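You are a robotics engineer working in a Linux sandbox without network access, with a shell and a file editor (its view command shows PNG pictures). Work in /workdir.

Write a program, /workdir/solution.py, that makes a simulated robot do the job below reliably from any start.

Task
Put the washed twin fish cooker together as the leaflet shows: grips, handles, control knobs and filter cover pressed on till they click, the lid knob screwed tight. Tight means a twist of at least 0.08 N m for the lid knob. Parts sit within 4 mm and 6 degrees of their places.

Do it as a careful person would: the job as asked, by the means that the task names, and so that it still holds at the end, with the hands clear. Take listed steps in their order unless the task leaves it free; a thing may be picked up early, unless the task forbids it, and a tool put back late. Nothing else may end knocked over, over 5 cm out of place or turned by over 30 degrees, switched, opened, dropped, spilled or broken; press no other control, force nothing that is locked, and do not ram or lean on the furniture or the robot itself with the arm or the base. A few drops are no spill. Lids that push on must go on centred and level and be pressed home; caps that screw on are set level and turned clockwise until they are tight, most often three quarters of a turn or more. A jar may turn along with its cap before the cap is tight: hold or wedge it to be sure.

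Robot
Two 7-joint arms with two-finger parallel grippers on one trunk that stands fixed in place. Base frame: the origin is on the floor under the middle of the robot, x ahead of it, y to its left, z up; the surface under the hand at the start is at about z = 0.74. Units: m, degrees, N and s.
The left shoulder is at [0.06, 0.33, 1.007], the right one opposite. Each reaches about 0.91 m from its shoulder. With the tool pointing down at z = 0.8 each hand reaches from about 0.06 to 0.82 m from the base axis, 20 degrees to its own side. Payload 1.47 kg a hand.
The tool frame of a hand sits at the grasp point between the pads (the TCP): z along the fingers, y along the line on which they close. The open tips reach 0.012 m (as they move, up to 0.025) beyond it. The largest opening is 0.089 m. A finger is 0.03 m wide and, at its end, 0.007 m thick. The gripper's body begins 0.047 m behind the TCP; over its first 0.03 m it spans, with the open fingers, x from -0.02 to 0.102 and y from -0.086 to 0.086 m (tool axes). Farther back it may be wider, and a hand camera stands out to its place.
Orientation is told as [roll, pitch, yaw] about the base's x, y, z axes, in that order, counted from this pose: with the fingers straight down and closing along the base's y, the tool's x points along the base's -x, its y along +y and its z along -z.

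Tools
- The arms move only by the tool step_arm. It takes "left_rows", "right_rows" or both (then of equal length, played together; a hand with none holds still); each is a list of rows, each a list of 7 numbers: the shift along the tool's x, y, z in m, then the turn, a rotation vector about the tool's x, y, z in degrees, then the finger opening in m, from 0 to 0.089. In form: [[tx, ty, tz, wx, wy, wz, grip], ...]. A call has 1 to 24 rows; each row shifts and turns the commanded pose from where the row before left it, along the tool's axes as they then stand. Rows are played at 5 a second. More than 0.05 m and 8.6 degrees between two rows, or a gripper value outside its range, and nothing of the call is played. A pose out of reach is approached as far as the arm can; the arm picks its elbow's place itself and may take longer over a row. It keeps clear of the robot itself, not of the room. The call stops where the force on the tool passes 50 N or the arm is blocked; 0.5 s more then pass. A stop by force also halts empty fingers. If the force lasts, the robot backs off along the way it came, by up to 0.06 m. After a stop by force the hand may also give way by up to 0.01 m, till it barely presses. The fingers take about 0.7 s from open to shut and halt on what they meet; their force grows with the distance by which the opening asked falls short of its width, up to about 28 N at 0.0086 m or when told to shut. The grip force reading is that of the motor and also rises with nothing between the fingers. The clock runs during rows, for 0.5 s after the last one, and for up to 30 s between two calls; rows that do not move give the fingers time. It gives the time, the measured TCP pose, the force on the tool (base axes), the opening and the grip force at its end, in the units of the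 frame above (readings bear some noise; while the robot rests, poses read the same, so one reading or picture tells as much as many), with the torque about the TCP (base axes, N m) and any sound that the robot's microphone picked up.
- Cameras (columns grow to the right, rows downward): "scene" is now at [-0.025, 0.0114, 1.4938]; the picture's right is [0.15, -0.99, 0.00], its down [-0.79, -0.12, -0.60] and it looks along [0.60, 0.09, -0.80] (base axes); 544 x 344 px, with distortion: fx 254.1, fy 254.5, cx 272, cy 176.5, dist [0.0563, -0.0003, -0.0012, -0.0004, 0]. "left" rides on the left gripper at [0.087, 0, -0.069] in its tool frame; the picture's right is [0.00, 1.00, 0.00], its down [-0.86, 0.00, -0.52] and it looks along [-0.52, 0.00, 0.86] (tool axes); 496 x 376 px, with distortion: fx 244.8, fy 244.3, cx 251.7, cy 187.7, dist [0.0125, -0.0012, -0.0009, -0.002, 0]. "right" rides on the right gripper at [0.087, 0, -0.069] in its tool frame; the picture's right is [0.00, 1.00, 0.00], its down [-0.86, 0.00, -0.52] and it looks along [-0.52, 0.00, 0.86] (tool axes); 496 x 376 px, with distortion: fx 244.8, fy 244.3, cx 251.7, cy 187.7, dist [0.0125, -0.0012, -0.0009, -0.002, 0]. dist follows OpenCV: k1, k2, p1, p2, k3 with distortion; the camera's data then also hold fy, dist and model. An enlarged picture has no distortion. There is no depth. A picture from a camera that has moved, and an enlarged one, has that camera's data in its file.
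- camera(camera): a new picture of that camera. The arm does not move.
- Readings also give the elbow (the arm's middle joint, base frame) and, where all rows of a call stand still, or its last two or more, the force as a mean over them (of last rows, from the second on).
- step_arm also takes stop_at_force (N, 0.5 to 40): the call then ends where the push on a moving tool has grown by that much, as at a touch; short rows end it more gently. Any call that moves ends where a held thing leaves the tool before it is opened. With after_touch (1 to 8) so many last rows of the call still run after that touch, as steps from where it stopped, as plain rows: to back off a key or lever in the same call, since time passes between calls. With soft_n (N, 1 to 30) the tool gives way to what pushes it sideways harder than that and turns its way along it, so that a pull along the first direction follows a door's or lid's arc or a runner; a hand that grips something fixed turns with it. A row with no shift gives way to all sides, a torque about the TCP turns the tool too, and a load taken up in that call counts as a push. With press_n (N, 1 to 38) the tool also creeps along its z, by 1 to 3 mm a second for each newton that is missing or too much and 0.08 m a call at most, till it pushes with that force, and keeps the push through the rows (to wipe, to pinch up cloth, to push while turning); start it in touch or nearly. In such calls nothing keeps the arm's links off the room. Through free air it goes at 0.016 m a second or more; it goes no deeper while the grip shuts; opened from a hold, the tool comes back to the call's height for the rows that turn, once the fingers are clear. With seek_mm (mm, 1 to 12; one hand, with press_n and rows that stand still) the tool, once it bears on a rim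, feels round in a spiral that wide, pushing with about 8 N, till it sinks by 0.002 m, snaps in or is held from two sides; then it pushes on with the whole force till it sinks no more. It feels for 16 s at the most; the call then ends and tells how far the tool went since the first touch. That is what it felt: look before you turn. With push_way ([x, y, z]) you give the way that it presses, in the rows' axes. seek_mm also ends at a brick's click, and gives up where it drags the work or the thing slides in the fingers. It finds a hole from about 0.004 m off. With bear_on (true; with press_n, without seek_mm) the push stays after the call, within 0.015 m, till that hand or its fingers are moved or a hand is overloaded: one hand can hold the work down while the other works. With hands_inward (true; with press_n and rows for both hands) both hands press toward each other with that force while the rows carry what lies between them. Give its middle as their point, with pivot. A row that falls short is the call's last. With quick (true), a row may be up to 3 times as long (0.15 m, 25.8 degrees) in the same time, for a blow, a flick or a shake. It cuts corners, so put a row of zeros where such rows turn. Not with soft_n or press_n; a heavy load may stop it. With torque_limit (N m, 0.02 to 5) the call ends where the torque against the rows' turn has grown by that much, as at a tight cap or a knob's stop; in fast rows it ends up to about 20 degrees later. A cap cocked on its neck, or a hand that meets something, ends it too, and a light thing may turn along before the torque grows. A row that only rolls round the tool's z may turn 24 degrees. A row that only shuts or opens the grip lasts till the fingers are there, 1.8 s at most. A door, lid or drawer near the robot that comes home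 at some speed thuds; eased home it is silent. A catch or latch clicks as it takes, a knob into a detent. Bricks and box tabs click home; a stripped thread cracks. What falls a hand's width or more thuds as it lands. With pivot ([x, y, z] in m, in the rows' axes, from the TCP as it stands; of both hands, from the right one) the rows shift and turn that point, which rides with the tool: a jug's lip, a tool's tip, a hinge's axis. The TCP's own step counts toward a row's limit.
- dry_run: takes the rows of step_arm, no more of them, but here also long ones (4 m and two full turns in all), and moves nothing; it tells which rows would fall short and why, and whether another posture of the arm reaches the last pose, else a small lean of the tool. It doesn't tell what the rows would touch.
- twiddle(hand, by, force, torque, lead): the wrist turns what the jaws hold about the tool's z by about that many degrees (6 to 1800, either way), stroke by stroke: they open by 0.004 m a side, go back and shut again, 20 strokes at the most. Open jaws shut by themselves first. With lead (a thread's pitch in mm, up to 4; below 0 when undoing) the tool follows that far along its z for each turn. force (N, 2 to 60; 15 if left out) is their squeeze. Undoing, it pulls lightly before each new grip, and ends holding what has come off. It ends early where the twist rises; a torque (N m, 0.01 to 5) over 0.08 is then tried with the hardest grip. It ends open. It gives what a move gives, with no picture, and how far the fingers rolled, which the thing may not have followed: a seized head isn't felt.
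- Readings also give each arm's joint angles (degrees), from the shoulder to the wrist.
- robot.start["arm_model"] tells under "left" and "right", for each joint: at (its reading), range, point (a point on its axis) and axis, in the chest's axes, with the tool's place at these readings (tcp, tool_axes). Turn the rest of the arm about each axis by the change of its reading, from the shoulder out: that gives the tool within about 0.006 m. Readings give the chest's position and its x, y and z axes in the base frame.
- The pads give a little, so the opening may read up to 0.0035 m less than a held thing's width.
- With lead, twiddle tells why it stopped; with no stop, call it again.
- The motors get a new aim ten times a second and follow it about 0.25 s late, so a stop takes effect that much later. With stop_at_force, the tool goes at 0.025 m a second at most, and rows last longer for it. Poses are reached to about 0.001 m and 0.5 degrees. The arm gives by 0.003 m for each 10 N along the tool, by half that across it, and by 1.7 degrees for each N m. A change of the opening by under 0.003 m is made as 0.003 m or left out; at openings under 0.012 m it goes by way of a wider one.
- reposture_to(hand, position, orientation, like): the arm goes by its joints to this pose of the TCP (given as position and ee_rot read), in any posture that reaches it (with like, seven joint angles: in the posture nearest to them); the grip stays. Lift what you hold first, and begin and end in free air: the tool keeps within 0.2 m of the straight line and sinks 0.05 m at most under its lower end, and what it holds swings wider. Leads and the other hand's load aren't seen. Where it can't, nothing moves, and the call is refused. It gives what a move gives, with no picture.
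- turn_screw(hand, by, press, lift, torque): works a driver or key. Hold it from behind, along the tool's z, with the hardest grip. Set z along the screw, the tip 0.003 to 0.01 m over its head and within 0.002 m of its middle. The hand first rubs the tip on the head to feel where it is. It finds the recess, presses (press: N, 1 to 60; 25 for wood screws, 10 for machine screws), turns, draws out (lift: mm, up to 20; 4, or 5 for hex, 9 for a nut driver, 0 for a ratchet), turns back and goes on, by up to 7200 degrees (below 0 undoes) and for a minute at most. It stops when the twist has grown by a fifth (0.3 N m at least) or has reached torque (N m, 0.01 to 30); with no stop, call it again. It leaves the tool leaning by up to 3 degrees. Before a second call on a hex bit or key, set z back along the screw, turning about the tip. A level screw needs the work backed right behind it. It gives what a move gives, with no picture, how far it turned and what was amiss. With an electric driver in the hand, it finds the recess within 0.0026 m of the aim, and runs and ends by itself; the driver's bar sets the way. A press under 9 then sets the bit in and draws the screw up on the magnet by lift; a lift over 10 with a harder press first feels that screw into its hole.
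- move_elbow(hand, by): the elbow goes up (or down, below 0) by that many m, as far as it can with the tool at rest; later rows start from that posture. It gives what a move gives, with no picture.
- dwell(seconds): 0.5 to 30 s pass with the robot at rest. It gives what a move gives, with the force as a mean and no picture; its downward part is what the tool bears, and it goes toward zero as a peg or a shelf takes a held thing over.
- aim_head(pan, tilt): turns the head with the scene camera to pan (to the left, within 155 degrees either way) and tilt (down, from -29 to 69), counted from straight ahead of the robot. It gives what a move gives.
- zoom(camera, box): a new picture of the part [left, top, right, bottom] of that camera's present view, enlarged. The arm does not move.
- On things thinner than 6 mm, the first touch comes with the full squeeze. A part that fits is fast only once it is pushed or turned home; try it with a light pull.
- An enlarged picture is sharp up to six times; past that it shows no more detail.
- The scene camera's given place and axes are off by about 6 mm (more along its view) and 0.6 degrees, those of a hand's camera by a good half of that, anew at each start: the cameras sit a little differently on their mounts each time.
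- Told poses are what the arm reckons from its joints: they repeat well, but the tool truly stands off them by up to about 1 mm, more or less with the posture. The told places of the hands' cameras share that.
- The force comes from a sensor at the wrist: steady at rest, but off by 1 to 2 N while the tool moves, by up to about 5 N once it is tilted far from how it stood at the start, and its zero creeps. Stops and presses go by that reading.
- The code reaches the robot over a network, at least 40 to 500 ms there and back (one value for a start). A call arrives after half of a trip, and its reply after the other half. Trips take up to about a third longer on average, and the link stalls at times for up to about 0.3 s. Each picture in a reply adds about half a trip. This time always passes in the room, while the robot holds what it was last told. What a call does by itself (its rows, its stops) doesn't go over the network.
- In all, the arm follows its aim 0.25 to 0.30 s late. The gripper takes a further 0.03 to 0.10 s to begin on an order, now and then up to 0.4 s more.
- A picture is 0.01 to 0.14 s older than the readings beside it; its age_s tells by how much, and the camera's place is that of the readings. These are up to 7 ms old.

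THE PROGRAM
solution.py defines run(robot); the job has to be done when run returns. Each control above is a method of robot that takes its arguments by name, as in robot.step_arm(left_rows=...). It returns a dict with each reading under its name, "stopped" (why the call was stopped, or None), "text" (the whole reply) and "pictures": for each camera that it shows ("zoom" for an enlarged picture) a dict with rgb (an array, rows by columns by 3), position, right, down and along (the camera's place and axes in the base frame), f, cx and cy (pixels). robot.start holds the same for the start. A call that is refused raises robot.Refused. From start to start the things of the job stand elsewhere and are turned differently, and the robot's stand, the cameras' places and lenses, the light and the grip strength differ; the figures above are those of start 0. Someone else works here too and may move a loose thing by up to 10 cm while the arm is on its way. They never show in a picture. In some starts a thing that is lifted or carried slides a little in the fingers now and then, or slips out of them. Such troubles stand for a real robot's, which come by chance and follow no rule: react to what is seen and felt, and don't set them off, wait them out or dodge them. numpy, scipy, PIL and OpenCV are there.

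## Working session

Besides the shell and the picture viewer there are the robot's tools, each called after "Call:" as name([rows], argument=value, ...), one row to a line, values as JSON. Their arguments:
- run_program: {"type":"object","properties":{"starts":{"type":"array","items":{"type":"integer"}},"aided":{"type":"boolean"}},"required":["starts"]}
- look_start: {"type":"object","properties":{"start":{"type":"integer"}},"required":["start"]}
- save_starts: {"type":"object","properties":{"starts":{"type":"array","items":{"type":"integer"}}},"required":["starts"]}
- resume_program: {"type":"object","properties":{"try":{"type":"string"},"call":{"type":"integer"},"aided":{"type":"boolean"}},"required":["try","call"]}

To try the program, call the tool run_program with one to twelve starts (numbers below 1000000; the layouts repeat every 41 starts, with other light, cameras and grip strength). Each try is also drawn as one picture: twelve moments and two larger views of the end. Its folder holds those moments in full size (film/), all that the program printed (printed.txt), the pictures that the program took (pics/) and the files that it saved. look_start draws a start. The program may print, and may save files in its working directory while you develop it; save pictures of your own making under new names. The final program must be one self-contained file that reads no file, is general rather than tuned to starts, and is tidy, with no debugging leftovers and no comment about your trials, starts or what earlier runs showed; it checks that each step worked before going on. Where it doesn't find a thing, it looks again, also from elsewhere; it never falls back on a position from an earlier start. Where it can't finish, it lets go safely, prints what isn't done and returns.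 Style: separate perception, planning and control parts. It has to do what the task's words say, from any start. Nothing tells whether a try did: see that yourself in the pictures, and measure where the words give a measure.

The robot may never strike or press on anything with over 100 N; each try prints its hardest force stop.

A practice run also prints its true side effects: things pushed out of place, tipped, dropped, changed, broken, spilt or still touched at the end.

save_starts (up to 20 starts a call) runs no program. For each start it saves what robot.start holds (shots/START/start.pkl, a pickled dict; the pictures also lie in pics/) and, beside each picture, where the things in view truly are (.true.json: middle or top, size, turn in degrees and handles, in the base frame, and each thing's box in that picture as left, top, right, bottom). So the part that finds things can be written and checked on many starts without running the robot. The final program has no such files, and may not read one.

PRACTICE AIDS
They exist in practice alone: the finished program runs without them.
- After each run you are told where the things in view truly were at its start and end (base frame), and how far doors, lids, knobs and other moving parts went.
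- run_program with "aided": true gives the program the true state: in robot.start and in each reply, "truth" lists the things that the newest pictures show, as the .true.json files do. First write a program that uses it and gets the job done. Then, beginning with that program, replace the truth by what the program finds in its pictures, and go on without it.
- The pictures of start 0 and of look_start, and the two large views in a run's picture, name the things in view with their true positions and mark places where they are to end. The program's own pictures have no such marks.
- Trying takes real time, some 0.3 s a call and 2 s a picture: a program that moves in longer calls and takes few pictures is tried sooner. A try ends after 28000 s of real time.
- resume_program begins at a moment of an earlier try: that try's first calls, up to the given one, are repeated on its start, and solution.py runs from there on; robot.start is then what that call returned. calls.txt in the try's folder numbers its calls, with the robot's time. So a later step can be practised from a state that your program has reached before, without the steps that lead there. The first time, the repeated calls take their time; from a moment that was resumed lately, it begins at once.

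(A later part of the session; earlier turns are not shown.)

```bash
cd /workdir; cat src/f_arm.py src/h_control.py
```

```text
# ======================================================================================
# Planning: postures, routes and grasps
# ======================================================================================


class Setback(Exception):
    """Something did not go as planned."""


def signed_angle(a, b, axis):
    return np.degrees(np.arctan2(dot(np.cross(a, b), axis), dot(a, b)))[..., 0]


class Arm:
    """The kinematics of one arm, taken from the robot's own description.

    The swivels are how far its elbow may be swung to the left from straight up, the best first.
    """

    BALL = 0.057

    def __init__(self, start, side, swivels):
        self.swivels = swivels
        description = start["arm_model"][side]
        chest = pose(start["chest position"], np.array(start["chest axes"]).T)
        self.limits = np.array(description["range"], float) + (8, -8)
        self.limits[3] += (-8, 0)
        points = apply(chest, description["point"])
        axes = unit(np.array(description["axis"]) @ chest[:3, :3].T)
        undo = np.eye(4)
        for i, reading in enumerate(description["at"]):
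            points[i], axes[i] = apply(undo, points[i]), undo[:3, :3] @ axes[i]
            undo = about(points[i], turn(axes[i], -reading)) @ undo
        self.points, self.axes, self.shoulder = points, axes, points[0]
        self.twists = np.zeros((7, 4, 4))
        self.twists[:, :3, :3], self.twists[:, :3, 3] = np.cross(np.eye(3), axes[:, None]), np.cross(points, axes)
        self.stretched = undo @ chest @ pose(description["tcp"], np.array(description["tool_axes"]).T)
        self.sense = np.sign(axes[:, 1] + axes[:, 2])
        self.upper, self.fore = (points[3] - points[0])[::2], (points[4] - points[3])[::2]
        self.hand = (self.stretched[:3, 3] - points[4])[::2]
        inward = -np.sign(self.shoulder[1])
        halts = [self.facing_out(self.shoulder + (ahead, inward * aside, 0.12), 25)
                 for ahead, aside in ((0.42, 0.1), (0.38, 0.28), (0.55, 0.2))]
        self.vias = [np.array([0, 0, 0, 100, 0, 70, 0]), *self.solve(halts)[0]]

    def links(self, joints):
        """How each link is moved from the stretched posture, for rows of joint angles."""
        angles = np.radians(np.atleast_2d(joints))[..., None, None]
        moves = np.eye(4) + np.sin(angles) * self.twists + (1 - np.cos(angles)) * (self.twists @ self.twists)
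        for i in range(1, 7):
            moves[:, i] = moves[:, i - 1] @ moves[:, i]
        return moves

    def tools(self, joints):
        return self.links(joints)[:, 6] @ self.stretched

    def balls(self, joints):
        """The middles of balls that cover the elbow, the forearm and the wrist."""
        elbow, wrist, across = self.points[3], self.points[4], self.axes[3]
        marks = [(3, elbow + share * (wrist - elbow) + side * width * across)
                 for share, width in ((0, 0.08), (0, 0), (0.25, 0.04), (0.5, 0.01)) for side in (-1, 1)]
        marks += [(4, wrist + side * 0.05 * across - back * UP) for side in (-1, 1) for back in (0, 0.08)]
        marks += [(5, self.points[6] - 0.07 * UP)]
        moves = self.links(joints)
        return np.stack([moves[:, link, :3] @ np.r_[point, 1] for link, point in marks], 1)

    def bodies(self, joints, opening):
        """Boxes along the arm and its gripper, as (boxes, pose)."""
        balls = self.balls(joints)[0]
        balls = np.vstack([balls, np.linspace(self.shoulder, balls[:2].mean(0), 4, endpoint=False)])
        return [(np.stack([balls - 0.05, balls + 0.05], 1), np.eye(4)), (gripper_boxes(opening), self.tools(joints)[0])]

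    def allows(self, joints):
        return ((joints > self.limits[:, 0]) & (joints < self.limits[:, 1])).all(-1)

    def track(self, joints, tools):
        """The postures that the arm passes through when rows take it along the poses: it moves its joints least."""
        result = []
        for goal in tools:
            for _ in range(2):
                moves = self.links(joints)[0]
                tool = moves[6] @ self.stretched
                axes = (moves[:, :3, :3] @ self.axes[..., None])[..., 0]
                points = (moves[:, :3, :3] @ self.points[..., None])[..., 0] + moves[:, :3, 3]
                jacobian = np.c_[np.cross(axes, tool[:3, 3] - points), axes].T
                step = jacobian.T @ np.linalg.solve(jacobian @ jacobian.T + 1e-5 * np.eye(6), difference(goal, tool))
                joints = joints + np.degrees(step)
            result.append(joints)
        return np.array(result)

    def solve(self, tools, swivel=None):
        """The postures for tool poses, and the reach that is left to spare in each."""
        swivel = np.radians(self.swivels[0] if swivel is None else swivel)
        tools = np.reshape(tools, (-1, 4, 4))
        forward = tools[:, :3, 2]
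        heel = tools[:, :3, 3] - self.hand[1] * forward
        upper, fore = np.linalg.norm(self.upper), np.linalg.norm(self.fore)
        pitch_axis = unit(np.cross(heel - self.shoulder, forward))
        for _ in range(8):
            wrists = heel - self.hand[0] * np.cross(pitch_axis, forward)
            span = np.linalg.norm(wrists - self.shoulder, axis=1, keepdims=True)
            line = (wrists - self.shoulder) / span
            level = unit(np.cross(UP, line))
            lift = np.cos(swivel) * np.cross(line, level) + np.sin(swivel) * level
            hinge = np.cross(lift, line)
            cosine = np.clip((upper ** 2 + span ** 2 - fore ** 2) / (2 * upper * span), -1, 1)
            elbows = self.shoulder + upper * (cosine * line + np.sqrt(1 - cosine ** 2) * lift)
            upper_axis = self._roll_axis(unit(elbows - self.shoulder), hinge, self.upper)
            fore_axis = self._roll_axis(unit(wrists - elbows), hinge, self.fore)
            pitch_axis = unit(np.cross(fore_axis, forward) + 0.15 * pitch_axis)
        shoulder_axis = unit(np.cross(UP, upper_axis) + 1e-6 * hinge)
        shoulder_axis *= np.sign(dot(shoulder_axis, hinge))
        joints = np.stack([signed_angle(np.array([0, 1.0, 0]), shoulder_axis, UP),
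                           signed_angle(UP, upper_axis, shoulder_axis),
                           signed_angle(shoulder_axis, hinge, upper_axis),
                           signed_angle(upper_axis, fore_axis, hinge),
                           signed_angle(hinge, pitch_axis, fore_axis),
                           signed_angle(fore_axis, forward, pitch_axis),
                           signed_angle(pitch_axis, -tools[:, :3, 1], forward)], 1)
        return joints * self.sense, upper + fore - span[:, 0]

    @staticmethod
    def _roll_axis(direction, hinge, link):
        """The roll axis of a link whose far joint is set off to the side."""
        side, length = unit(link)
        return length * direction - side * np.cross(hinge, direction)

    def facing_out(self, position, lean=0.0, spin=0.0):
        """The tool leaning outward at a position. Without spin its camera is on the far side."""
        rotation = turn(UP, heading(position - self.shoulder)) @ turn((0, 1, 0), -lean) @ turn(UP, 180 - spin)
        return pose(position, rotation) @ DOWN

    def arc(self, start, goal, count=0):
        """Poses round the shoulder from start to goal, with the wrist turned the way that its range allows."""
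        ends = []
        for tool in (start, goal):
            out = tool[:3, 3] - self.shoulder
            relative = inverse(self.facing_out(tool[:3, 3])) @ tool
            spin = heading((relative[0, 0] + relative[1, 1], relative[1, 0] - relative[0, 1]))
            tilt = Rotation.from_matrix(turn(UP, -spin) @ relative[:3, :3]).as_rotvec()
            ends.append(np.r_[heading(out), spin, np.hypot(*out[:2]), out[2], tilt])
        change = np.abs(ends[1] - ends[0])
        count = count or int(max(change[0] / 2, change[1] / 6, change[2:4].max() / 0.02, change[4:].max() / 0.1)) + 1
        return np.array([self.facing_out(self.shoulder + turn(UP, azimuth) @ (radius, 0, height), 0, spin)
                         @ nudged(np.eye(4), np.r_[0, 0, 0, tilt])
                         for azimuth, spin, radius, height, *tilt in np.linspace(*ends, count + 1)[1:]])

    def within_reach(self, tools, pivot, spare):
        """The poses kept off the shoulder, and leant outward about a point in the tool's frame as far as needed."""
        tools = np.reshape(tools, (-1, 4, 4)).copy()
        out = (tools[:, :3, 3] - self.shoulder) * (1, 1, 0)
        nearest = np.interp(tools[:, 2, 3] - self.shoulder[2], (-0.13, 0.0), (0.15, 0.30))
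        tools[:, :3, 3] += unit(out) * np.maximum(nearest - np.linalg.norm(out, axis=1), 0)[:, None]
        leans = np.arange(0, 61, 4.0)
        for i in np.flatnonzero(self.solve(tools)[1] < spare):
            def leant(angle):
                return about(apply(tools[i], pivot), turn(np.cross(out[i], UP), angle)) @ tools[i]
            slacks = np.maximum.accumulate(self.solve([leant(angle) for angle in leans])[1])
            tools[i] = leant(np.interp(spare, slacks, leans))
        return tools


# ======================================================================================
# Control: moving, feeling and looking with the hands
# ======================================================================================


@dataclass(frozen=True)
class Pace:
    """The longest shift and turn of one row."""
    shift: float
    turn: float


BRISK, STEADY, GENTLE, CREEP = Pace(0.04, 8.0), Pace(0.025, 6.0), Pace(0.01, 2.5), Pace(0.0025, 1.5)


class Refusal(Setback):
    """A call that the robot hasn't carried out."""


class Link:
    """The robot, its newest readings and the clicks that it has heard."""

    def __init__(self, robot):
        self.robot, self.readings = robot, robot.start
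        self.clicked = False

    def _ask(self, tool, **arguments):
        try:
            return getattr(self.robot, tool)(**arguments)
        except self.robot.Refused as refusal:
            raise Refusal(f"{tool} was refused: {refusal}") from refusal

    def call(self, tool, **arguments):
        """Makes a call. A part has clicked from when it snaps on till when it pops off."""
        self.readings = self._ask(tool, **arguments)
        for sound in re.findall(r"\b(snap|click|pop)", self.readings["text"].partition("heard:")[2].partition("\n")[0]):
            self.clicked = sound != "pop"
        return self.readings

    def picture(self, camera, box=None):
        if box is None:
            return self._ask("camera", camera=camera)["pictures"][camera]
        return self._ask("zoom", camera=camera, box=box)["pictures"]["zoom"]


def roll_pitch_yaw(rotation):
    yaw = heading(rotation[:, 0])
    pitch = heading((np.hypot(*rotation[:2, 0]), -rotation[2, 0]))
    rest = turn((0, 1, 0), -pitch) @ turn(UP, -yaw) @ rotation
    return [float(heading(rest[1:, 1])), float(pitch), float(yaw)]


class Hand:
    """One arm with its gripper and camera. Its home is out of the other arm's way."""

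    def __init__(self, link, side, swivels, home, lean):
        self.link, self.side = link, side
        self.arm = Arm(link.readings, side, swivels)
        self.home = self.arm.facing_out(self.arm.shoulder + home, lean)
        self.camera = Camera(link.readings["pictures"][side], self.pose)
        self.opening, self.load, self.gripped = WIDEST, None, None

    def read(self, name):
        return np.array(self.link.readings[f"{self.side}_{name}"])

    @property
    def pose(self):
        rotation = Rotation.from_euler("xyz", self.read("ee_rot"), degrees=True).as_matrix()
        return pose(self.read("position"), rotation) @ DOWN

    @property
    def joints(self):
        return self.read("joint angles")

    @property
    def width(self):
        return float(np.clip(self.read("gripper_width"), 0, WIDEST))

    @property
    def bodies(self):
        return self.arm.bodies(self.joints, self.width)

    @property
    def clamps(self):
        """Whether something keeps the fingers from closing as far as they are told."""
        return self.width > self.opening + 2 * MM

    def inward(self, point):
        """The level direction from a point to the shoulder."""
        return unit((self.arm.shoulder - point) * (1, 1, 0))

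    def play(self, steps, **options):
        """Plays steps along the tool's axes. Tells whether a touch that was asked for has ended them."""
        rows = [[*map(float, step), float(self.opening)] for step in steps]
        stopped = self.link.call("step_arm", **{f"{self.side}_rows": rows}, **options)["stopped"]
        if stopped and not (options and "force" in stopped or "seek_mm" in options):
            raise Setback(f"the {self.side} arm was halted: {stopped}")
        return bool(stopped)

    def follow(self, path, pace, **options):
        """Moves through the poses, easing in and out. Tells whether it ended at a touch."""
        path = [self.pose, *path]
        steps = np.array([difference(b, a) for a, b in itertools.pairwise(path)])
        lengths = np.maximum(np.linalg.norm(steps[:, :3], axis=1) / pace.shift,
                             np.degrees(np.linalg.norm(steps[:, 3:], axis=1)) / pace.turn)
        marks = np.r_[0, np.cumsum(lengths + 1e-9)]
        for begin, end in itertools.pairwise(np.linspace(0, marks[-1], int(marks[-1] / 20) + 2)):
            count = int(np.ceil(end - begin))
            shares = np.r_[0.3, 0.7, np.ones(count - 2), 0.7, 0.3] if count > 2 else np.ones(count)
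            places = np.interp(begin + (end - begin) * np.cumsum(shares) / shares.sum(), marks, np.arange(len(marks)))
            legs = np.minimum(places.astype(int), len(steps) - 1)
            poses = [self.pose] + [nudged(path[leg], steps[leg] * (place - leg)) for leg, place in zip(legs, places)]
            moves = [difference(inverse(a) @ b, np.eye(4)) for a, b in itertools.pairwise(poses)]
            if self.play([np.r_[move[:3], np.degrees(move[3:])] for move in moves] + [np.zeros(6)], **options):
                return True
        return False

    def move(self, goal, pace=GENTLE, **options):
        """Goes straight to the pose and corrects what the readings show to be left. Tells whether it touched."""
        for _ in range(3):
            if alike(self.pose, goal, 0.9 * MM, 0.6):
                break
            if self.follow([goal], pace, **options):
                return True
        return False

    def swing(self, goal, posture):
        """Goes by the joints, in parts short enough for the tool to stay near the straight line."""
        halfway = (self.joints + posture) / 2
        middle, ends = self.arm.tools(halfway)[0], np.array([self.pose[:3, 3], goal[:3, 3]])
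        divisible = np.abs(posture - self.joints).max() > 20
        near_line = np.linalg.norm(middle[:3, 3] - ends.mean(0)) < 0.15 and middle[2, 3] > ends[:, 2].min() - 0.03
        if near_line or not divisible:
            try:
                reply = self.link.call("reposture_to", hand=self.side, position=goal[:3, 3].tolist(),
                                       orientation=roll_pitch_yaw((goal @ DOWN)[:3, :3]), like=posture.tolist())
            except Refusal:
                if not divisible:
                    raise
            else:
                if reply["stopped"]:
                    raise Setback(f"the {self.side} arm was halted: {reply['stopped']}")
                return
        self.swing(middle, halfway)
        self.swing(goal, posture)

    def travel(self, legs):
        for leg in legs:
            if leg.swing:
                self.swing(leg.tools[-1], leg.joints[-1])
            elif not all(alike(self.pose, tool, MM, 1) for tool in leg.tools):
                self.follow(leg.tools, STEADY if self.load else BRISK)

    def grip(self, opening):
        self.opening = min(opening, WIDEST)
        if abs(self.width - self.opening) > 1.5 * MM:
            self.play([np.zeros(6)])

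    def hold(self, thing):
        """Notes what the hand holds from now on and how it has gripped that, or that it holds nothing."""
        if self.load and self.load.base is self:
            self.load.attach(None)
        self.load = thing
        if thing:
            thing.attach(self)
            self.gripped = thing.offset

    def back_off(self, distance):
        self.move(self.pose @ pose((0, 0, -distance)), STEADY)

    def press(self, force, lean=0.3, **options):
        """Pushes down with the force and eases off again. A lean toward the shoulder makes up for the arm's give."""
        way = unit(lean * self.inward(self.pose[:3, 3]) - UP) @ self.pose[:3, :3]
        self.play([np.zeros(6)] * 6, press_n=force, push_way=way.tolist(), **options)
        self.play([np.zeros(6)] * 6, press_n=1, push_way=way.tolist())

    def twiddle(self, angle, torque, lead):
        """Turns what the jaws hold. Tells by how much, and whether it has become tight."""
        text = self.link.call("twiddle", hand=self.side, by=angle, force=15, torque=torque, lead=lead)["text"]
        self.opening = self.width
        rolled = re.search(r"fingers rolled: (-?[\d.]+)", text)
        return float(rolled[1]) if rolled else 0.0, "rose to the torque" in text

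    def look(self, points=None):
        """A new view, enlarged to the points if any are given."""
        picture = self.link.picture(self.side, None if points is None else self.camera.box_around(points, self.pose))
        fingers = gripper_boxes(self.width)[:9] + np.array([[-2], [2]]) * MM
        return View(picture, self.camera, self.pose, [(fingers, self.pose)])
```

Call:
save_starts(starts=[302,33,38,39])

```text
shots/302: start.pkl, pics/000_scene.true.json, pics/000_right.true.json, pics/000_left.true.json
shots/33: start.pkl, pics/000_scene.true.json, pics/000_right.true.json, pics/000_left.true.json
shots/38: start.pkl, pics/000_scene.true.json, pics/000_right.true.json, pics/000_left.true.json
shots/39: start.pkl, pics/000_scene.true.json, pics/000_right.true.json, pics/000_left.true.json
```

```bash
cd /workdir; ls shots | tr '\n' ' '; sed -n 1,60p tmp/rp.py; sed -n 1,140p src/e_search.py
```

```text
0 1 10 11 12 123 124 125 126 127 128 129 13 130 131 132 133 134 135 136 137 138 139 14 140 141 142 15 16 164 165 166 167 168 169 17 170 171 172 173 174 175 176 177 178 179 18 180 181 182 183 19 2 205 206 207 208 209 210 211 212 213 214 215 216 217 218 219 220 221 222 223 224 3 302 33 38 39 4 5 6 7 8 9 """replay helpers: views of a run by call number, snapshots, overlays"""
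import sys,time,json,glob,pickle; sys.path.insert(0,'/workdir'); sys.path.insert(0,'/workdir/tmp')
import dev
exec(dev.source('h'))
KINDS={k.name:k for k in PARTS+[TABLE,WIDE_MAT,NARROW_MAT,LEAFLET,WALL,UNSEEN,STAND,FINISHED_LID]}
TN={'housing':'fish cooker housing','pot':'enamel oil pot','heater':'heater unit','guard':'element guard','basket':'small fry basket','lid':'fish cooker lid','finished lid':'fish cooker lid','red knob':'red heat knob','white knob':'white timer knob','handle':'basket handle'}
def tool_of(st,h): return pose(st[h+'_position'],Rotation.from_euler('xyz',st[h+'_ee_rot'],degrees=True).as_matrix())@DOWN
def mmv(v,d=1): return '('+' '.join(f'{x/MM:.{d}f}' for x in v)+')'
def ps(p,d=0): return f"{mmv(p[:3,3],d)}y{yaw_of(p):.{d}f}t{tilt_of(p):.{d}f}"
def dv(a,b,frame=None):
    d=difference(a,b); R=np.eye(3) if frame is None else frame[:3,:3].T
    return mmv(R@d[:3])+'['+' '.join(f'{x:.1f}' for x in np.degrees(R@d[3:]))+']'
def start_truth(n):
    out=[]
    for f in sorted(glob.glob(f'/workdir/shots/{n%41}/pics/*.true.json')): out+=json.load(open(f))['things']
    return out
def terr(th,truth,num=False):
    c=[t for t in truth if t['name']==TN.get(th.kind.name,th.kind.name)]
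    if not c: return None if num else ''
    b=th.boxes; m=apply(th.pose,(b[:,0].min(0)+b[:,1].max(0))/2)
    t=min(c,key=lambda t:np.linalg.norm(m-t['centre']))
    if num: return np.r_[(m-t['centre'])/MM,wrapped(yaw_of(th.pose)-t['yaw'],max(th.kind.period,1)),tilt_of(th.pose)-t['tilt']]
    return f"ERR{mmv(m-t['centre'],1)}y{wrapped(yaw_of(th.pose)-t['yaw'],max(th.kind.period,1)):.1f}t{tilt_of(th.pose):.0f}/{t['tilt']}"
class Run:
    def __init__(s,run,origin=None):
        s.dir=dev.folder(run); s.C=dev.calls(run,False); s.start=int(s.dir.split('start')[-1].split('_')[0])
        st=(dev.calls(origin,False) if origin else s.C)[0][2]; P={k:s.dec(p) for k,p in st['pictures'].items()}
        s.cams={h:Camera(P[h],tool_of(st,h)) for h in('left','right')}; s.first=P; s.looks=[]
        for c in s.cams.values(): c.told=c.pose
        try:
            with open(s.dir+'/looks.pkl','rb') as f:
                while True: s.looks.append(pickle.load(f))
        except (EOFError,FileNotFoundError): pass
    def dec(s,p): return {**p,'rgb':cv2.imdecode(p['png'],1)}
    def readings(s,n):
        while 'left_position' not in s.C[n][2]: n-=1
        return s.C[n][2]
    def truth(s,n):
        t=s.C[n][2].get('truth') or []
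        return t.get('things',[]) if isinstance(t,dict) else t
    def pics(s,a=0,b=10**9,side=None): return [n for n,(k,kw,r) in enumerate(s.C) if k in('camera','zoom') and a<=n<=b and kw['camera']!='scene' and side in(None,kw['camera'])]
    def view(s,n):
        k,kw,r=s.C[n]; h=kw['camera']; p=s.dec(list(r['pictures'].values())[0])
        if h=='scene': return View(p,Camera(p,np.eye(4)),np.eye(4))
        cam=s.cams[h]; T=tool_of(s.readings(n),h); w=s.readings(n)[h+'_gripper_width']
        v=View(p,cam,T,[(gripper_boxes(w)[:9]+np.array([[-2],[2]])*MM,T)]); v.n=n; v.side=h; v.width=w; return v
    def state(s,k): return pickle.load(open(f'{s.dir}/state_{k}.pkl','rb'))
    def scene(s,sn,mounts=True):
        al=[Thing(KINDS[n],p) for n,p,b,st in sn['things']]
        for t,(n,p,b,st) in zip(al,sn['things']): t.seat=st; t.attach(None if b is None else al[b])
        sc=Scene(); sc.parts,sc.fixtures=al[:sn['n']],al[sn['n']:]
        if mounts:
            for h,m in zip(('left','right'),sn['mounts']): s.cams[h].pose=m
        return sc
    def look(s,n): return [l for l in s.looks if l[1]<=n][-1]
def overlay(view,things,scale=1,gamma=0.7,reach=1.0,only=None,dot=5):
    im=((view.rgb[...,::-1]/255.)**gamma*255).astype('u1')
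    if scale!=1: im=cv2.resize(im,None,fx=scale,fy=scale,interpolation=cv2.INTER_CUBIC)
    im=np.ascontiguousarray(im)
    for t in only or things:


class Chart:
    """Views laid onto level planes over a patch of the room and averaged, for matching outlines seen from above."""

    def __init__(self, views, low, high, cell):
        self.views, self.low, self.cell = views, np.array(low, float), cell
        self.shape = tuple(fft.next_fast_len(int(n)) for n in (np.array(high) - low) / cell)
        self.features = [self._features(view) for view in views]
        self.spectra = {}

    def _features(self, view):
        """For each pixel the doubled heading of its edge and its colour classes, times its weight, and the weight."""
        cell = self.cell * view.f / (view.eye[2] - MAT_TOP)
        image = cv2.GaussianBlur(view.smooth, (0, 0), max(0.3 * cell - 0.5, 0.1))
        slopes = np.stack([cv2.Sobel(image, -1, *order) for order in ((1, 0), (0, 1))], -1) / 8
        energy = (slopes ** 2).sum(-1)
        level = unit(view.gradient(np.indices(view.size).T[:, :, None], slopes)[..., :2]) @ (1, 1j)
        edges = (level ** 2 * energy).mean(2) / (energy.mean(2) + max(0.7, 4 * np.median(energy)))
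        weight = np.zeros(view.size[::-1], np.float32)
        weight[3:-3, 3:-3] = 1
        for boxes, place in view.blockers:
            for pixels, depths in zip(*view.project(apply(place, corners(boxes)))):
                if depths.min() > 0.01:
                    cv2.fillConvexPoly(weight, cv2.convexHull(pixels.astype(np.int32)), 0)
        rays = unit(np.dstack([np.indices(view.size).T - view.centre, np.full_like(weight, view.f)]))
        weight = cv2.erode(weight, np.ones((7, 7))) * np.maximum(-rays @ view.pose[2, :3], 0) ** 3
        layers = np.dstack([2.5 * edges.real, 2.5 * edges.imag, colour_classes(view.rgb, view.white),
                            np.ones_like(weight)])
        return cv2.GaussianBlur((layers * weight[..., None]).astype(np.float32), (0, 0), 0.8 * cell)

    def level(self, z):
        """The mean features on the plane at that height: edges first, then the colour classes."""
        total = 0
        for view, features in zip(self.views, self.features):
            to_room = np.array([[0, self.cell, self.low[0]], [self.cell, 0, self.low[1]], [0, 0, z]])
            to_room[:, 2] -= view.eye
            warp = view.pinhole @ view.pose[:3, :3].T @ to_room
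            total = total + cv2.warpPerspective(features, warp, self.shape[::-1],
                                                flags=cv2.INTER_LINEAR | cv2.WARP_INVERSE_MAP)
        mean = total[..., :-1] / (total[..., -1:] + 0.1)
        return [mean[..., 0] + 1j * mean[..., 1], *mean[..., 2:].transpose(2, 0, 1)]

    def matches(self, kind, rest, floor):
        """Matches (score, pose) for a kind of thing that lies in a given way at a given height, the best first."""
        points, weights, layers = template(kind.shape, rest)
        heights = MAT_TOP + np.round((points[:, 2] + floor - MAT_TOP) / (8 * MM)) * 8 * MM
        radius = np.linalg.norm(points[:, :2], axis=1).max()
        span = kind.yaws or (0, kind.period if abs(rest[2, 2]) > 0.99 else 360)
        yaws = np.arange(*span, min(np.degrees(1.7 * self.cell / radius), 12))
        best, best_yaw = np.full(self.shape, -np.inf), np.zeros(self.shape)
        for yaw in yaws:
            spin = np.exp(1j * np.radians(yaw))
            cells = points[:, :2] @ (1, 1j) * spin / self.cell
            cells = np.round([cells.real, cells.imag]).astype(int) % np.array(self.shape)[:, None]
            spectrum = 0
            for z, layer in set(zip(heights, layers)):
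                chosen = (heights == z) & (layers == layer)
                stamp = np.zeros(self.shape, np.complex64)
                np.add.at(stamp, tuple(cells[:, chosen]), weights[chosen] * (1 if layer else spin ** 2))
                if (z, layer) not in self.spectra:
                    self.spectra[z, layer] = fft.fft2(self.level(z)[layer])
                spectrum = spectrum + self.spectra[z, layer] * fft.fft2(stamp).conj()
            score = fft.ifft2(spectrum).real
            best_yaw[score > best], best = yaw, np.maximum(best, score)
        peaks = np.argwhere(best == cv2.dilate(best, np.ones((7, 7))))
        peaks = peaks[np.argsort(-best[tuple(peaks.T)])[:60]]
        return [(best[tuple(peak)], flat(*(self.low + peak * self.cell), floor, best_yaw[tuple(peak)]) @ rest)
                for peak in peaks]


def resting(kind, roll, pitch=0):
    """The pose of a thing that lies turned about its x and y axes, with its lowest point at height 0."""
    rotation = tumbled(roll, pitch)
    return pose(-UP * (corners(kind.shape.boxes) @ rotation[2]).min(), rotation)


def template(shape, rest):
    """The edge points and spots that show from above, their weights and their layers in a chart."""
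    points, weights = [], []
    for eye in itertools.product((-0.08, 0.08), (-0.08, 0.08), (0.6,)):
        rows, local = showing_edges(shape, apply(inverse(rest), eye))[:2]
        points.append(apply(rest, local))
        weights.append(-((rows[:, 3:6] @ rest[:2, :3].T @ (1, 1j)) ** 2))
    points, weights = np.vstack(points), np.concatenate(weights)
    bands = np.round(points[:, 2] / 0.015).astype(int)
    keep = np.bincount(bands - bands.min(), np.abs(weights))[bands - bands.min()] > 0.015 * np.abs(weights).sum()
    points, weights = points[keep], weights[keep] / np.abs(weights[keep]).sum()
    spots = np.full(len(shape.spots), 0.5 / max(len(shape.spots), 1))
    return (np.vstack([points, apply(rest, shape.spots)]), np.r_[weights, spots],
            np.r_[np.zeros(len(points), int), 1 + shape.colours])


def best_views(thing, views, count):
    """The views that show the thing largest, one for each place of a camera."""
    def size(view):
        return view.shows(thing.corners).mean() * view.f / np.linalg.norm(thing.middle - view.eye)
    chosen = []
    for view in sorted(views, key=size, reverse=True):
        if len(chosen) < count and size(view) > 0 and all(np.linalg.norm(view.eye - v.eye) > 0.01 for v in chosen):
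            chosen.append(view)
    return chosen


def in_sight(thing, views, others):
    """1 if a thing lies open to the views, less if too much of it is outside or hidden for a match to mean much."""
    def share(points, hiding=()):
        return np.any([view.shows(points, hiding) for view in views], 0).mean()

    inner = thing.middle + np.vstack([scale * (thing.corners - thing.middle) for scale in (0.3, 0.8)])
    return ramp(share(thing.corners), 0.3, 0.8) * ramp(share(inner, others) / max(share(inner), 0.01), 0, 0.6)


def turn_to_pointer(knob, views, things):
    """Turns a knob's pose to the bar on its top, which is less red than either knob."""
    def redness(view, x, y):
        points = apply(knob.pose, np.dstack([x, y, np.full_like(x, 17.4)]) * MM)
        shown = view.shows(points.reshape(-1, 3), [thing for thing in things if thing is not knob])
        return view.sample(view.smooth[..., 0], view.project(points)[0]), shown.reshape(x.shape)

    angles, radii = np.meshgrid(np.radians(np.arange(0, 360, 2)), np.linspace(4.5, 11.5, 15))
    total = np.zeros(angles.shape[1])
    for view in views:
        red, shown = redness(view, radii * np.sin(angles), -radii * np.cos(angles))
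        total += np.median((np.minimum(np.roll(red, 11, 1), np.roll(red, -11, 1)) - red).clip(0) * shown, 0)
    total = sum(np.roll(total, steps) for steps in range(-3, 4))
    knob.pose = knob.pose @ flat(0, 0, 0, np.degrees(angles[0, total.argmax()]))

    across, along = np.meshgrid(np.linspace(-3.2, 3.2, 33), radii[:, 0])
    for _ in range(3):
        slopes, weights = [0.0], [1e-9]
        for view in views:
            red, shown = redness(view, across, -along)
            lack = np.minimum(red[:, :4].max(1), red[:, -4:].max(1))[:, None] - red
            depths = lack.max(1, keepdims=True).clip(1)
            bar, trust = ramp(lack / depths, 0.2, 0.5), shown.all(1) * ramp(depths[:, 0] / np.median(depths), 0.3, 0.7)
            if trust.sum() > 6:
                slopes.append(np.polyfit(along[:, 0], (bar * across).sum(1) / (bar.sum(1) + 1e-9), 1, w=trust)[0])
                weights.append(trust.sum() ** 3 * min(view.f * MM / np.linalg.norm(view.eye - knob.middle), 5) ** 2)
        knob.pose = knob.pose @ flat(0, 0, 0, np.degrees(np.arctan(np.average(slopes, weights=weights))))
```

```bash
cd /workdir; sed -n 140,484p src/e_search.py
```

```text
        knob.pose = knob.pose @ flat(0, 0, 0, np.degrees(np.arctan(np.average(slopes, weights=weights))))


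def mark_evidence(mark, views, things):
    """Above 0 if the views show the mark, below 0 if they should and don't, 0 if none of them faces it."""
    fit({mark: doubt(0.7, 0.7, 1, 2)}, views, things, (2, 1.5, 1))
    total = 0.0
    for view in views:
        edges = Edges(mark, view, things)
        if len(edges.local) > 3:
            facing = ramp(edges.faces @ unit(apply(inverse(mark.pose), view.eye)), 0.15, 0.6)
            total += facing @ (edges.measure(MM)[3] - 0.3) / len(mark.kind.shape.rows)
    return total


class Scene:
    """What is known about the room: the parts, and the fixtures that are to be left alone."""

    SHOWS, LIKELY, SURE = 0.22, 0.3, 0.45

    def __init__(self):
        self.parts, self.fixtures = [], []

    def all(self, kind):
        return [thing for thing in self.parts + self.fixtures if thing.kind is kind]

    @contextlib.contextmanager
    def without(self, things):
        """Leaves the things and what they bear out of account for a while."""
        everything = self.parts
        self.parts = [part for part in everything if not part.borne_by(things)]
        try:
            yield
        finally:
            self.parts = everything

    def space(self, without=None):
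        return Space([(thing.boxes, thing.pose) for thing in self.parts + self.fixtures
                      if not thing.borne_by([without])])

    def firm_space(self, without=None):
        """The things that a falling one can't push aside."""
        firm = self.fixtures + [part for part in self.parts if part.stack[0].kind is HOUSING]
        return Space([(thing.boxes, thing.pose) for thing in firm if not thing.borne_by([without])])

    def sinkage(self, thing, place):
        """How far a thing would sink from that place till it bears on something, up to 10 mm."""
        room = self.space(thing).clearance([raised(place, -drop * MM) for drop in range(11)], thing.boxes, 0.01)
        return min(np.cumprod(room[1:] > min(room[0], 0) - 0.2 * MM).sum() * MM,
                   max(thing.lowest(place) - TABLE_TOP, 0))

    def stability(self, thing, place):
        """1 if a thing can lie in that place, 0 if it floats or is sunk.

        It is less than 1 if it leans with nothing to prop it, or would have had to push something aside.
        """
        level = thing.grounded(thing.kind.at_rest(place), thing.lowest(place))
        room, room_if_level = self.space(thing).clearance([place, level], thing.boxes, 0.01)
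        if room < -9 * MM:
            return 0.8 * (self.firm_space(thing).clearance(place, thing.boxes, 0.01)[0] > -9 * MM)
        propped = gap(place, level)[1] < 2 or room_if_level < room - MM
        return (self.sinkage(thing, place) < 6.5 * MM) * (1 if propped else 0.55)

    def on_table(self, points, margin=0.0):
        table = self.all(TABLE)[0]
        return (np.abs(apply(inverse(table.pose), points)[..., :2]) < table.boxes[0, 1, :2] - margin).all(-1)

    def mat_depths(self, points):
        """How far inside the rim of a mat the points lie. Off the mats that is negative."""
        depths = [(mat.boxes[0, 1, :2] - np.abs(apply(inverse(mat.pose), points)[..., :2])).min(-1)
                  for mat in self.all(WIDE_MAT) + self.all(NARROW_MAT)]
        return np.max(depths + [np.full(points.shape[:-1], -1.0)], 0)

    def vacant(self, thing, fallen=False):
        """Whether a thing that seems to be seen is over the table, and not where another is known to be.

        No thing lies within one of its kind, and only a fall takes a bulky one into another.
        """
        def excludes(other):
            return other.kind is thing.kind or (thing.kind in BULKY and other.kind in BULKY and not fallen)

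        peers = self.all(thing.kind) if thing.kind.fixed else self.parts
        bodies = [(other.hull if excludes(other) else other.boxes, other.pose)
                  for other in peers + self.all(LEAFLET) + self.all(STAND)]
        core = np.linspace((*thing.middle[:2], thing.bottom + 2 * MM), thing.middle, 4)
        return self.on_table(thing.middle) and not (bodies and Space(bodies).distance(core).min() < 0)

    def score(self, thing, support, views):
        """How well a thing matches the views. None can reach into the table."""
        possible = thing.kind.fixed or ramp(thing.bottom, TABLE_TOP - 0.012, TABLE_TOP - 0.005)
        return possible * support * (0.3 + 0.7 * colour_match(thing, views, self.parts))

    def sight(self, kind, chart, views):
        """The best match for a kind of thing that isn't known yet, and its score."""
        best, size = (None, 0.0), np.ptp(kind.shape.boxes[..., :2])
        for angle, floor in itertools.product(kind.rests, kind.floors):
            guesses = (Thing(kind, place) for _, place in chart.matches(kind, resting(kind, angle), floor))
            for thing in itertools.islice(filter(self.vacant, guesses), 4 if size > 0.1 else 8):
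                close = best_views(thing, views, 4)
                if kind.fixed:
                    support = fit({thing: doubt(15, 0.3, 0.05, 3)}, close, self.parts, (14, 12, 9, 6, 4, 3))
                else:
                    support = fit({thing: doubt(6, 6, np.degrees(0.008 / size), 8)}, close, self.parts, (8, *WIDE[:-1]))
                score = self.score(thing, support[thing], close) * (kind.fixed or in_sight(thing, close, self.parts))
                if score > best[1] and self.vacant(thing):
                    best = thing, score
        return best

    def find(self, kinds, views, low, high, cell, least):
        """Looks in the views for those things of the kinds that aren't known yet, and notes those that score enough."""
        chart = Chart([view for view in views if view.whole], low, high, cell)
        for kind in kinds:
            for _ in range(kind.count - len(self.all(kind))):
                thing, score = self.sight(kind, chart, views)
                if score > least:
                    (self.fixtures if kind.fixed else self.parts).append(thing)
                    if kind.stand:
                        self.fixtures.append(Thing(kind.stand, thing.pose))
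                        self.fixtures[-1].attach(thing)

    def trace(self, kind, chart, views):
        """Like sight, for a thing that has fallen: it may lie on any face, or lean, on whatever stands there."""
        space, best = self.space(), (None, 0.0)
        tops = space.tops(chart.low + np.indices(chart.shape).T[::3, ::3] * chart.cell, 0, TABLE_TOP + 0.2)
        levels = np.unique(np.round((tops[(tops > TABLE_TOP - MM) & (tops < TABLE_TOP + 0.2)] - TABLE_TOP) / (8 * MM)))
        groups = [[(attitude, TABLE_TOP + level * 8 * MM) for level in levels]
                  for attitude in [(angle, 0) for angle in kind.rests] + list(kind.tumbles)]
        if kind in BULKY:
            sides = circle(1, count=4)[:2 if kind.period == 180 else 4].round()
            groups += [[(tuple(angle * side), MAT_TOP) for side in sides for angle in angles]
                       for angles in ((8, 16), (25, 35))]
        for group in groups:
            matches = [match for attitude, floor in group
                       for match in chart.matches(kind, resting(kind, *attitude), floor)[:20]]
            places = np.array([place for _, place in sorted(matches, key=lambda match: -match[0])])
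            borne = space.clearance(places, kind.shape.boxes, 0.02) < 0.011
            sunk = (self.firm_space() if kind in BULKY else space).clearance(places, kind.shape.boxes, MM) < -7 * MM
            guesses = []
            for place in places[borne & ~sunk]:
                fresh = len(guesses) < 6 and not any(alike(place, guess.pose, 6 * MM, 20) for guess in guesses)
                if fresh and self.vacant(Thing(kind, place), True):
                    guesses.append(Thing(kind, place))
            for thing in guesses:
                close = best_views(thing, views, 4)
                score = self.measure_fallen(thing, close) * in_sight(thing, close, self.parts)
                if score > best[1]:
                    best = thing, score
        return best

    def measure_fallen(self, thing, views):
        """Refines the pose of a thing that may lean any way. Returns how well it matches the views."""
        free = doubt(5, 5, 10, 8)
        share = fit({thing: free}, views, self.parts, WIDE)[thing]
        if share > self.SHOWS / 2:
            level = thing.kind.at_rest(thing.pose)
            guesses = [(place, doubt(3, 4, 0.1, 4), WIDE, 0) for place in (level, *beside(level, 3 * MM))]
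            guesses += [(place, free, WIDE, 0.1) for place in leaning(thing.pose)] + [(thing.pose, free, NARROW, 0)]
            share = fit_best(thing, guesses, views, self.parts, functools.partial(self.stability, thing))
            share = self.orient(thing, views, share)
        borne = self.stability(thing, thing.pose) > 0
        score = borne * self.score(thing, share, views) * (1 - showing_through(thing, views, self.parts))
        if score > self.SHOWS:
            thing.pose = raised(thing.pose, -self.sinkage(thing, thing.pose))
            fit({thing: doubt(2, 0.1, 0.1, 0.1)}, views, self.parts, NARROW)
        return score

    def measure_perched(self, thing, views):
        """Like measure_fallen, for a bulky thing that may be caught at any lean, well off its pose."""
        turns = [turn((*axis, 0), lean) @ turn(UP, spin)
                 for axis in circle(1, count=8) for lean in (12, 30) for spin in (-10, 10)]
        places = [raised(about(thing.middle, rotation) @ thing.pose, -0.01) for rotation in turns]
        fit_best(thing, [(place, doubt(25, 15, 12, 12), BOUNDLESS, 0) for place in places], views, self.parts)
        return self.measure_fallen(thing, views)

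    def confirm(self, thing, views):
        """Refines the place of a thing whose height and attitude are known. Returns how well it matches the views."""
        fit({thing: doubt(3, 0.5, 1, 3)}, views, self.parts, WIDE)
        return self.score(thing, self.align(thing, views), views)

    def align(self, thing, views):
        """Slides a thing past like edges to the right ones. Returns the share of its edges that is then found."""
        sliding = doubt(3, 0.1, 0.1, 2)
        guesses = [(place, sliding, NARROW, 0.02) for place in beside(thing.pose)] + [(thing.pose, sliding, NARROW, 0)]
        return self.orient(thing, views, fit_best(thing, guesses, views, self.parts))

    def tell_twins(self, thing, views):
        """Of the poses in which a fallen thing has the same outline, takes the one that fits where its mark shows."""
        places, others = thing.kind.look_alikes(thing.pose), [part for part in self.parts if part is not thing]
        if len(places) > 1:
            scores = [mark_evidence(Thing(thing.kind.mark, place), views, others) + 0.02 * place[2, 2]
                      for place in places]
            if max(scores) > scores[0] + 0.08:
                thing.pose = places[np.argmax(scores)]
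                self.measure_fallen(thing, views)

    def let_fall(self, thing):
        """Supposes a thing that is no longer held to lie on what is below it, or on what it spans if it is bulky."""
        span = (thing.kind in BULKY) * np.ptp(thing.boxes[..., :2]) / 2
        top = self.space(thing).tops(thing.middle[None], span, thing.bottom)[0]
        thing.pose = thing.kind.at_rest(thing.pose)
        thing.pose = raised(thing.pose, min(max(top, TABLE_TOP) - thing.bottom, 0))

    def lies(self, thing):
        """The ways in which a thing may lie where it is, on a mat, off it or on its rim: (pose, doubt, handicap)."""
        level, middle = thing.kind.at_rest(thing.pose), thing.middle
        points = apply(level, corners(thing.boxes).reshape(-1, 3))
        depths = self.mat_depths(points[points[:, 2] < points[:, 2].min() + 4 * MM])
        result = [(thing.grounded(level, MAT_TOP), doubt(4, 0.2, 0.1, 6), 0.3 * (depths.max() < -5 * MM)),
                  (thing.grounded(level, TABLE_TOP), doubt(4, 0.2, 0.1, 6), 0.3 * (depths.max() > 5 * MM))]
        if depths.max() > -5 * MM and self.mat_depths(middle) < 5 * MM:
            inward = self.mat_depths(middle + MM * np.eye(3)) - self.mat_depths(middle)
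            lean = min(np.degrees(np.arctan2(MAT_TOP - TABLE_TOP, -depths.min())), 30)
            result += [(thing.grounded(place, TABLE_TOP), doubt(4, 0.7, 0.4 * lean, 6), 0.06)
                       for place in (thing.pose, about(middle, turn(np.cross(inward, UP), lean)) @ level)]
        return result

    def measure(self, thing, views, reaches=WIDE):
        """Refines the pose of a loose thing. Returns how well it matches the views."""
        if thing.bottom > MAT_TOP + 0.015:
            return self.confirm(thing, views)
        free = doubt(4, 3, np.degrees(0.005 / np.ptp(thing.boxes[..., :2])), 6)
        fit({thing: free}, views, self.parts, reaches)
        guesses = [(place, its_doubt, reaches, handicap) for place, its_doubt, handicap in self.lies(thing)]
        guesses.append((thing.pose, free, NARROW, 0.35))
        fit_best(thing, guesses, views, self.parts, lambda place: max(self.stability(thing, place), 0.5))
        return self.score(thing, self.align(thing, views), views)

    def orient(self, thing, views, share):
        """Turns a knob that shows its pointer the right way round. Returns the share of its edges then found."""
        if thing.kind.pointer and thing.pose[2, 2] > 0.5:
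            turn_to_pointer(thing, views, self.parts)
            return fit({thing: doubt(1, 0.2, 0.1, 0.1)}, views, self.parts, NARROW)[thing]
        return share

    def calibrate(self, views):
        """Fits the cameras of the views, which are known to see their fingers right, along with the parts."""
        for reaches in (WIDE, NARROW):
            doubts = {view.camera: doubt_at_pads(view.camera.pose, np.eye(4), WIDEST, (0.4, 0.4, 0.4), (0.4, 0.4, 0.4))
                      for view in views}
            for part in self.parts:
                self.measure(part, best_views(part, views, 4), reaches)
                if alike(part.pose, part.kind.at_rest(part.pose), MM, 0.5):
                    doubts[part] = doubt(4, 0.3, 0.1, 3)
            fit(doubts, views, self.parts, reaches)

    def find_table(self, views):
        """Lays the table along the far and the right border of the wood, if enough of that shows. Walls stand there."""
        chart, size = Chart(views, (0, -1), (1.4, 1.4), 6 * MM), np.ptp(TABLE.shape.boxes[0], axis=0)
        wood = chart.level(TABLE_TOP)[1 + WOOD] > 0.35
        xs, ys = (chart.low[i] + chart.cell * np.flatnonzero(wood.sum(1 - i) > 12) for i in (0, 1))
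        if len(xs) * chart.cell < 0.85 * size[0] or len(ys) * chart.cell < 0.7 * size[1]:
            return False
        table = Thing(TABLE, flat(xs.max() - size[0] / 2, ys.min() + size[1] / 2, TABLE_TOP - size[2]))
        self.fixtures += [table, Thing(WALL, table.pose), Thing(UNSEEN, table.pose)]
        for fixture in self.fixtures[-2:]:
            fixture.attach(table)
        fit({table: doubt(10, 0.3, 0.05, 1)}, views, [], (14, 12, 9, 6, 4, 3))
        return True

    def survey_table(self, views):
        """Measures the table, and with it the walls, from near by."""
        table = self.all(TABLE)[0]
        places = [table.pose, *beside(table.pose, 0.01), *beside(table.pose, 0.025, 8)]
        guesses = [(place, doubt(25, 0.3, 0.05, 2), (20, 14, 10, 7, 5, 4, 3), 0) for place in places]
        fit_best(table, guesses, views, self.parts)

    def refind(self, thing, views, radius, fallen=False):
        """Measures a thing, and looks around it in case that it has been moved. Returns how well it matches."""
        measure, search = (self.measure_fallen, self.trace) if fallen else (self.measure, self.sight)
        supposed, score = thing.pose, measure(thing, best_views(thing, views, 4) if fallen else views)
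        riders = [part for part in self.parts if part.borne_by([thing])]
        span, table = radius + np.ptp(thing.boxes[..., :2]), self.all(TABLE)[0].corners[:, :2]
        low, high = np.clip(thing.middle[:2] + [[-span], [span]], table.min(0) - 0.1, table.max(0) + 0.1)
        cell = 3 * MM if span > 0.2 else 2 * MM
        chart = Chart([view for view in views if view.whole], low, np.maximum(high, low + 0.1), cell)
        with self.without([thing]):
            rival, rival_score = search(merged(thing, riders) if len(riders) > 1 else thing.kind, chart, views)
        if rival_score >= self.LIKELY:
            before = thing.pose
            twin = max(thing.kind.look_alikes(rival.pose), key=lambda place: place[:3, 2] @ before[:3, 2])
            unlike = max(ramp(gap(twin, before)[0], 0.01, 0.03),
                         fallen * ramp(abs(tilt_of(twin) - tilt_of(before)), 15, 45))
            if rival_score >= score + 0.1 * unlike:
                thing.pose = thing.kind.turned_like(twin, before)
                rival_score = rival_score if fallen else measure(thing, views)
                thing.pose, score = (thing.pose, rival_score) if rival_score >= score else (before, score)
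        for place in (supposed, thing.pose) if fallen and thing.kind in BULKY else ():
            if score < self.SURE:
                before, thing.pose = thing.pose, place
                rival_score = self.measure_perched(thing, best_views(thing, views, 4))
                thing.pose, score = (thing.pose, rival_score) if rival_score >= self.SURE else (before, score)
        if fallen:
            self.tell_twins(thing, best_views(thing, views, 4))
        return score

    def gauge(self, thing, views, pushed=True):
        """Refines the pose of the cooker or of a part in it, which may have been pushed. Tells whether it shows."""
        before, height = thing.pose, (thing.base.pose @ thing.seat)[2, 3] if thing.base else TABLE_TOP
        place, play = flat(*before[:2, 3], height, yaw_of(before)), (0.1, 0.03)
        guesses = [(place, doubt(1, *play, 0.4), NARROW, 0)]
        if pushed:
            guesses += [(guess, doubt(4, *play, 2), WIDE, 0.08 if guess is place else 0.15)
                        for guess in (place, *beside(place))]
        shows = bool(views) and fit_best(thing, guesses, views, self.parts) > self.SHOWS
        if not shows:
            thing.pose = before
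        elif thing.kind.pointer:
            turn_to_pointer(thing, views, self.parts)
        return shows

    def scan(self, thing, views):
        """Tries a gauged part all along its y, for one of which too little shows to draw a fit to it from afar."""
        guesses = [(thing.pose @ pose((0, y * MM, 0)), doubt(1.5, 0.1, 0.03, 0.4), NARROW, 0.05 * bool(y))
                   for y in range(-14, 15, 2)]
        fit_best(thing, guesses, views, self.parts)

    def sits(self, thing, views, drop):
        """Whether a gauged part shows in its seat, and isn't caught on the way that it had to drop."""
        guesses = [(thing.pose, doubt(1, 0.1, 0.1, 0.4), NARROW, 0)]
        if drop:
            caught = [raised(thing.pose, drop), *leaning(raised(thing.pose, drop / 2), np.degrees(drop / 0.05))]
            guesses += [(place, doubt(3, 1, 3, 4), WIDE, 0.25) for place in caught]
        shows = fit_best(thing, guesses, views, self.parts) > self.SHOWS
        return shows and alike(thing.offset, thing.seat, 8 * MM, 8) and (thing.offset - thing.seat)[2, 3] < 3 * MM

    def gauge_load(self, hand, views):
        """Checks whether what a hand holds has slid or tipped between the pads. Returns its share found."""
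        load, gripped = hand.load, hand.pose @ hand.gripped
        pads = apply(hand.pose, (0, 0, tip_reach(hand.width) - 0.008))

        def credit(place):
            slide = apply(place @ inverse(gripped), pads) - pads
            return (np.linalg.norm(slide[:2]) < 2.5 * MM) * np.interp(slide[2] / MM, (1, 1.5, 4, 4.5), (1, 0.8, 0.8, 0))

        firm = doubt_at_pads(load.pose, hand.pose, hand.width, (0.1, 0.1, 0.1), (0.1, 0.1, 0.1))
        loose = doubt_at_pads(load.pose, hand.pose, hand.width, (1, 0.5, 2), (1, 4, 1))
        hinge = hand.pose[:3, 0 if load.kind is POT else 1]
        places = [raised(gripped, slide * MM) for slide in (3, 0, -4, -8)]
        places += [about(pads, turn(hinge, angle)) @ gripped for angle in (-5, 5)]
        guesses = [(gripped, firm, NARROW, 0), (load.pose, firm, NARROW, 0.1)]
        guesses += [(place, loose, WIDE, 0.2) for place in places]
        share = fit_best(load, guesses, views, self.parts, credit)
        if load.kind.pointer and load.pose[2, 2] > 0.5:
            turn_to_pointer(load, views[-1:], self.parts)
        return share
```

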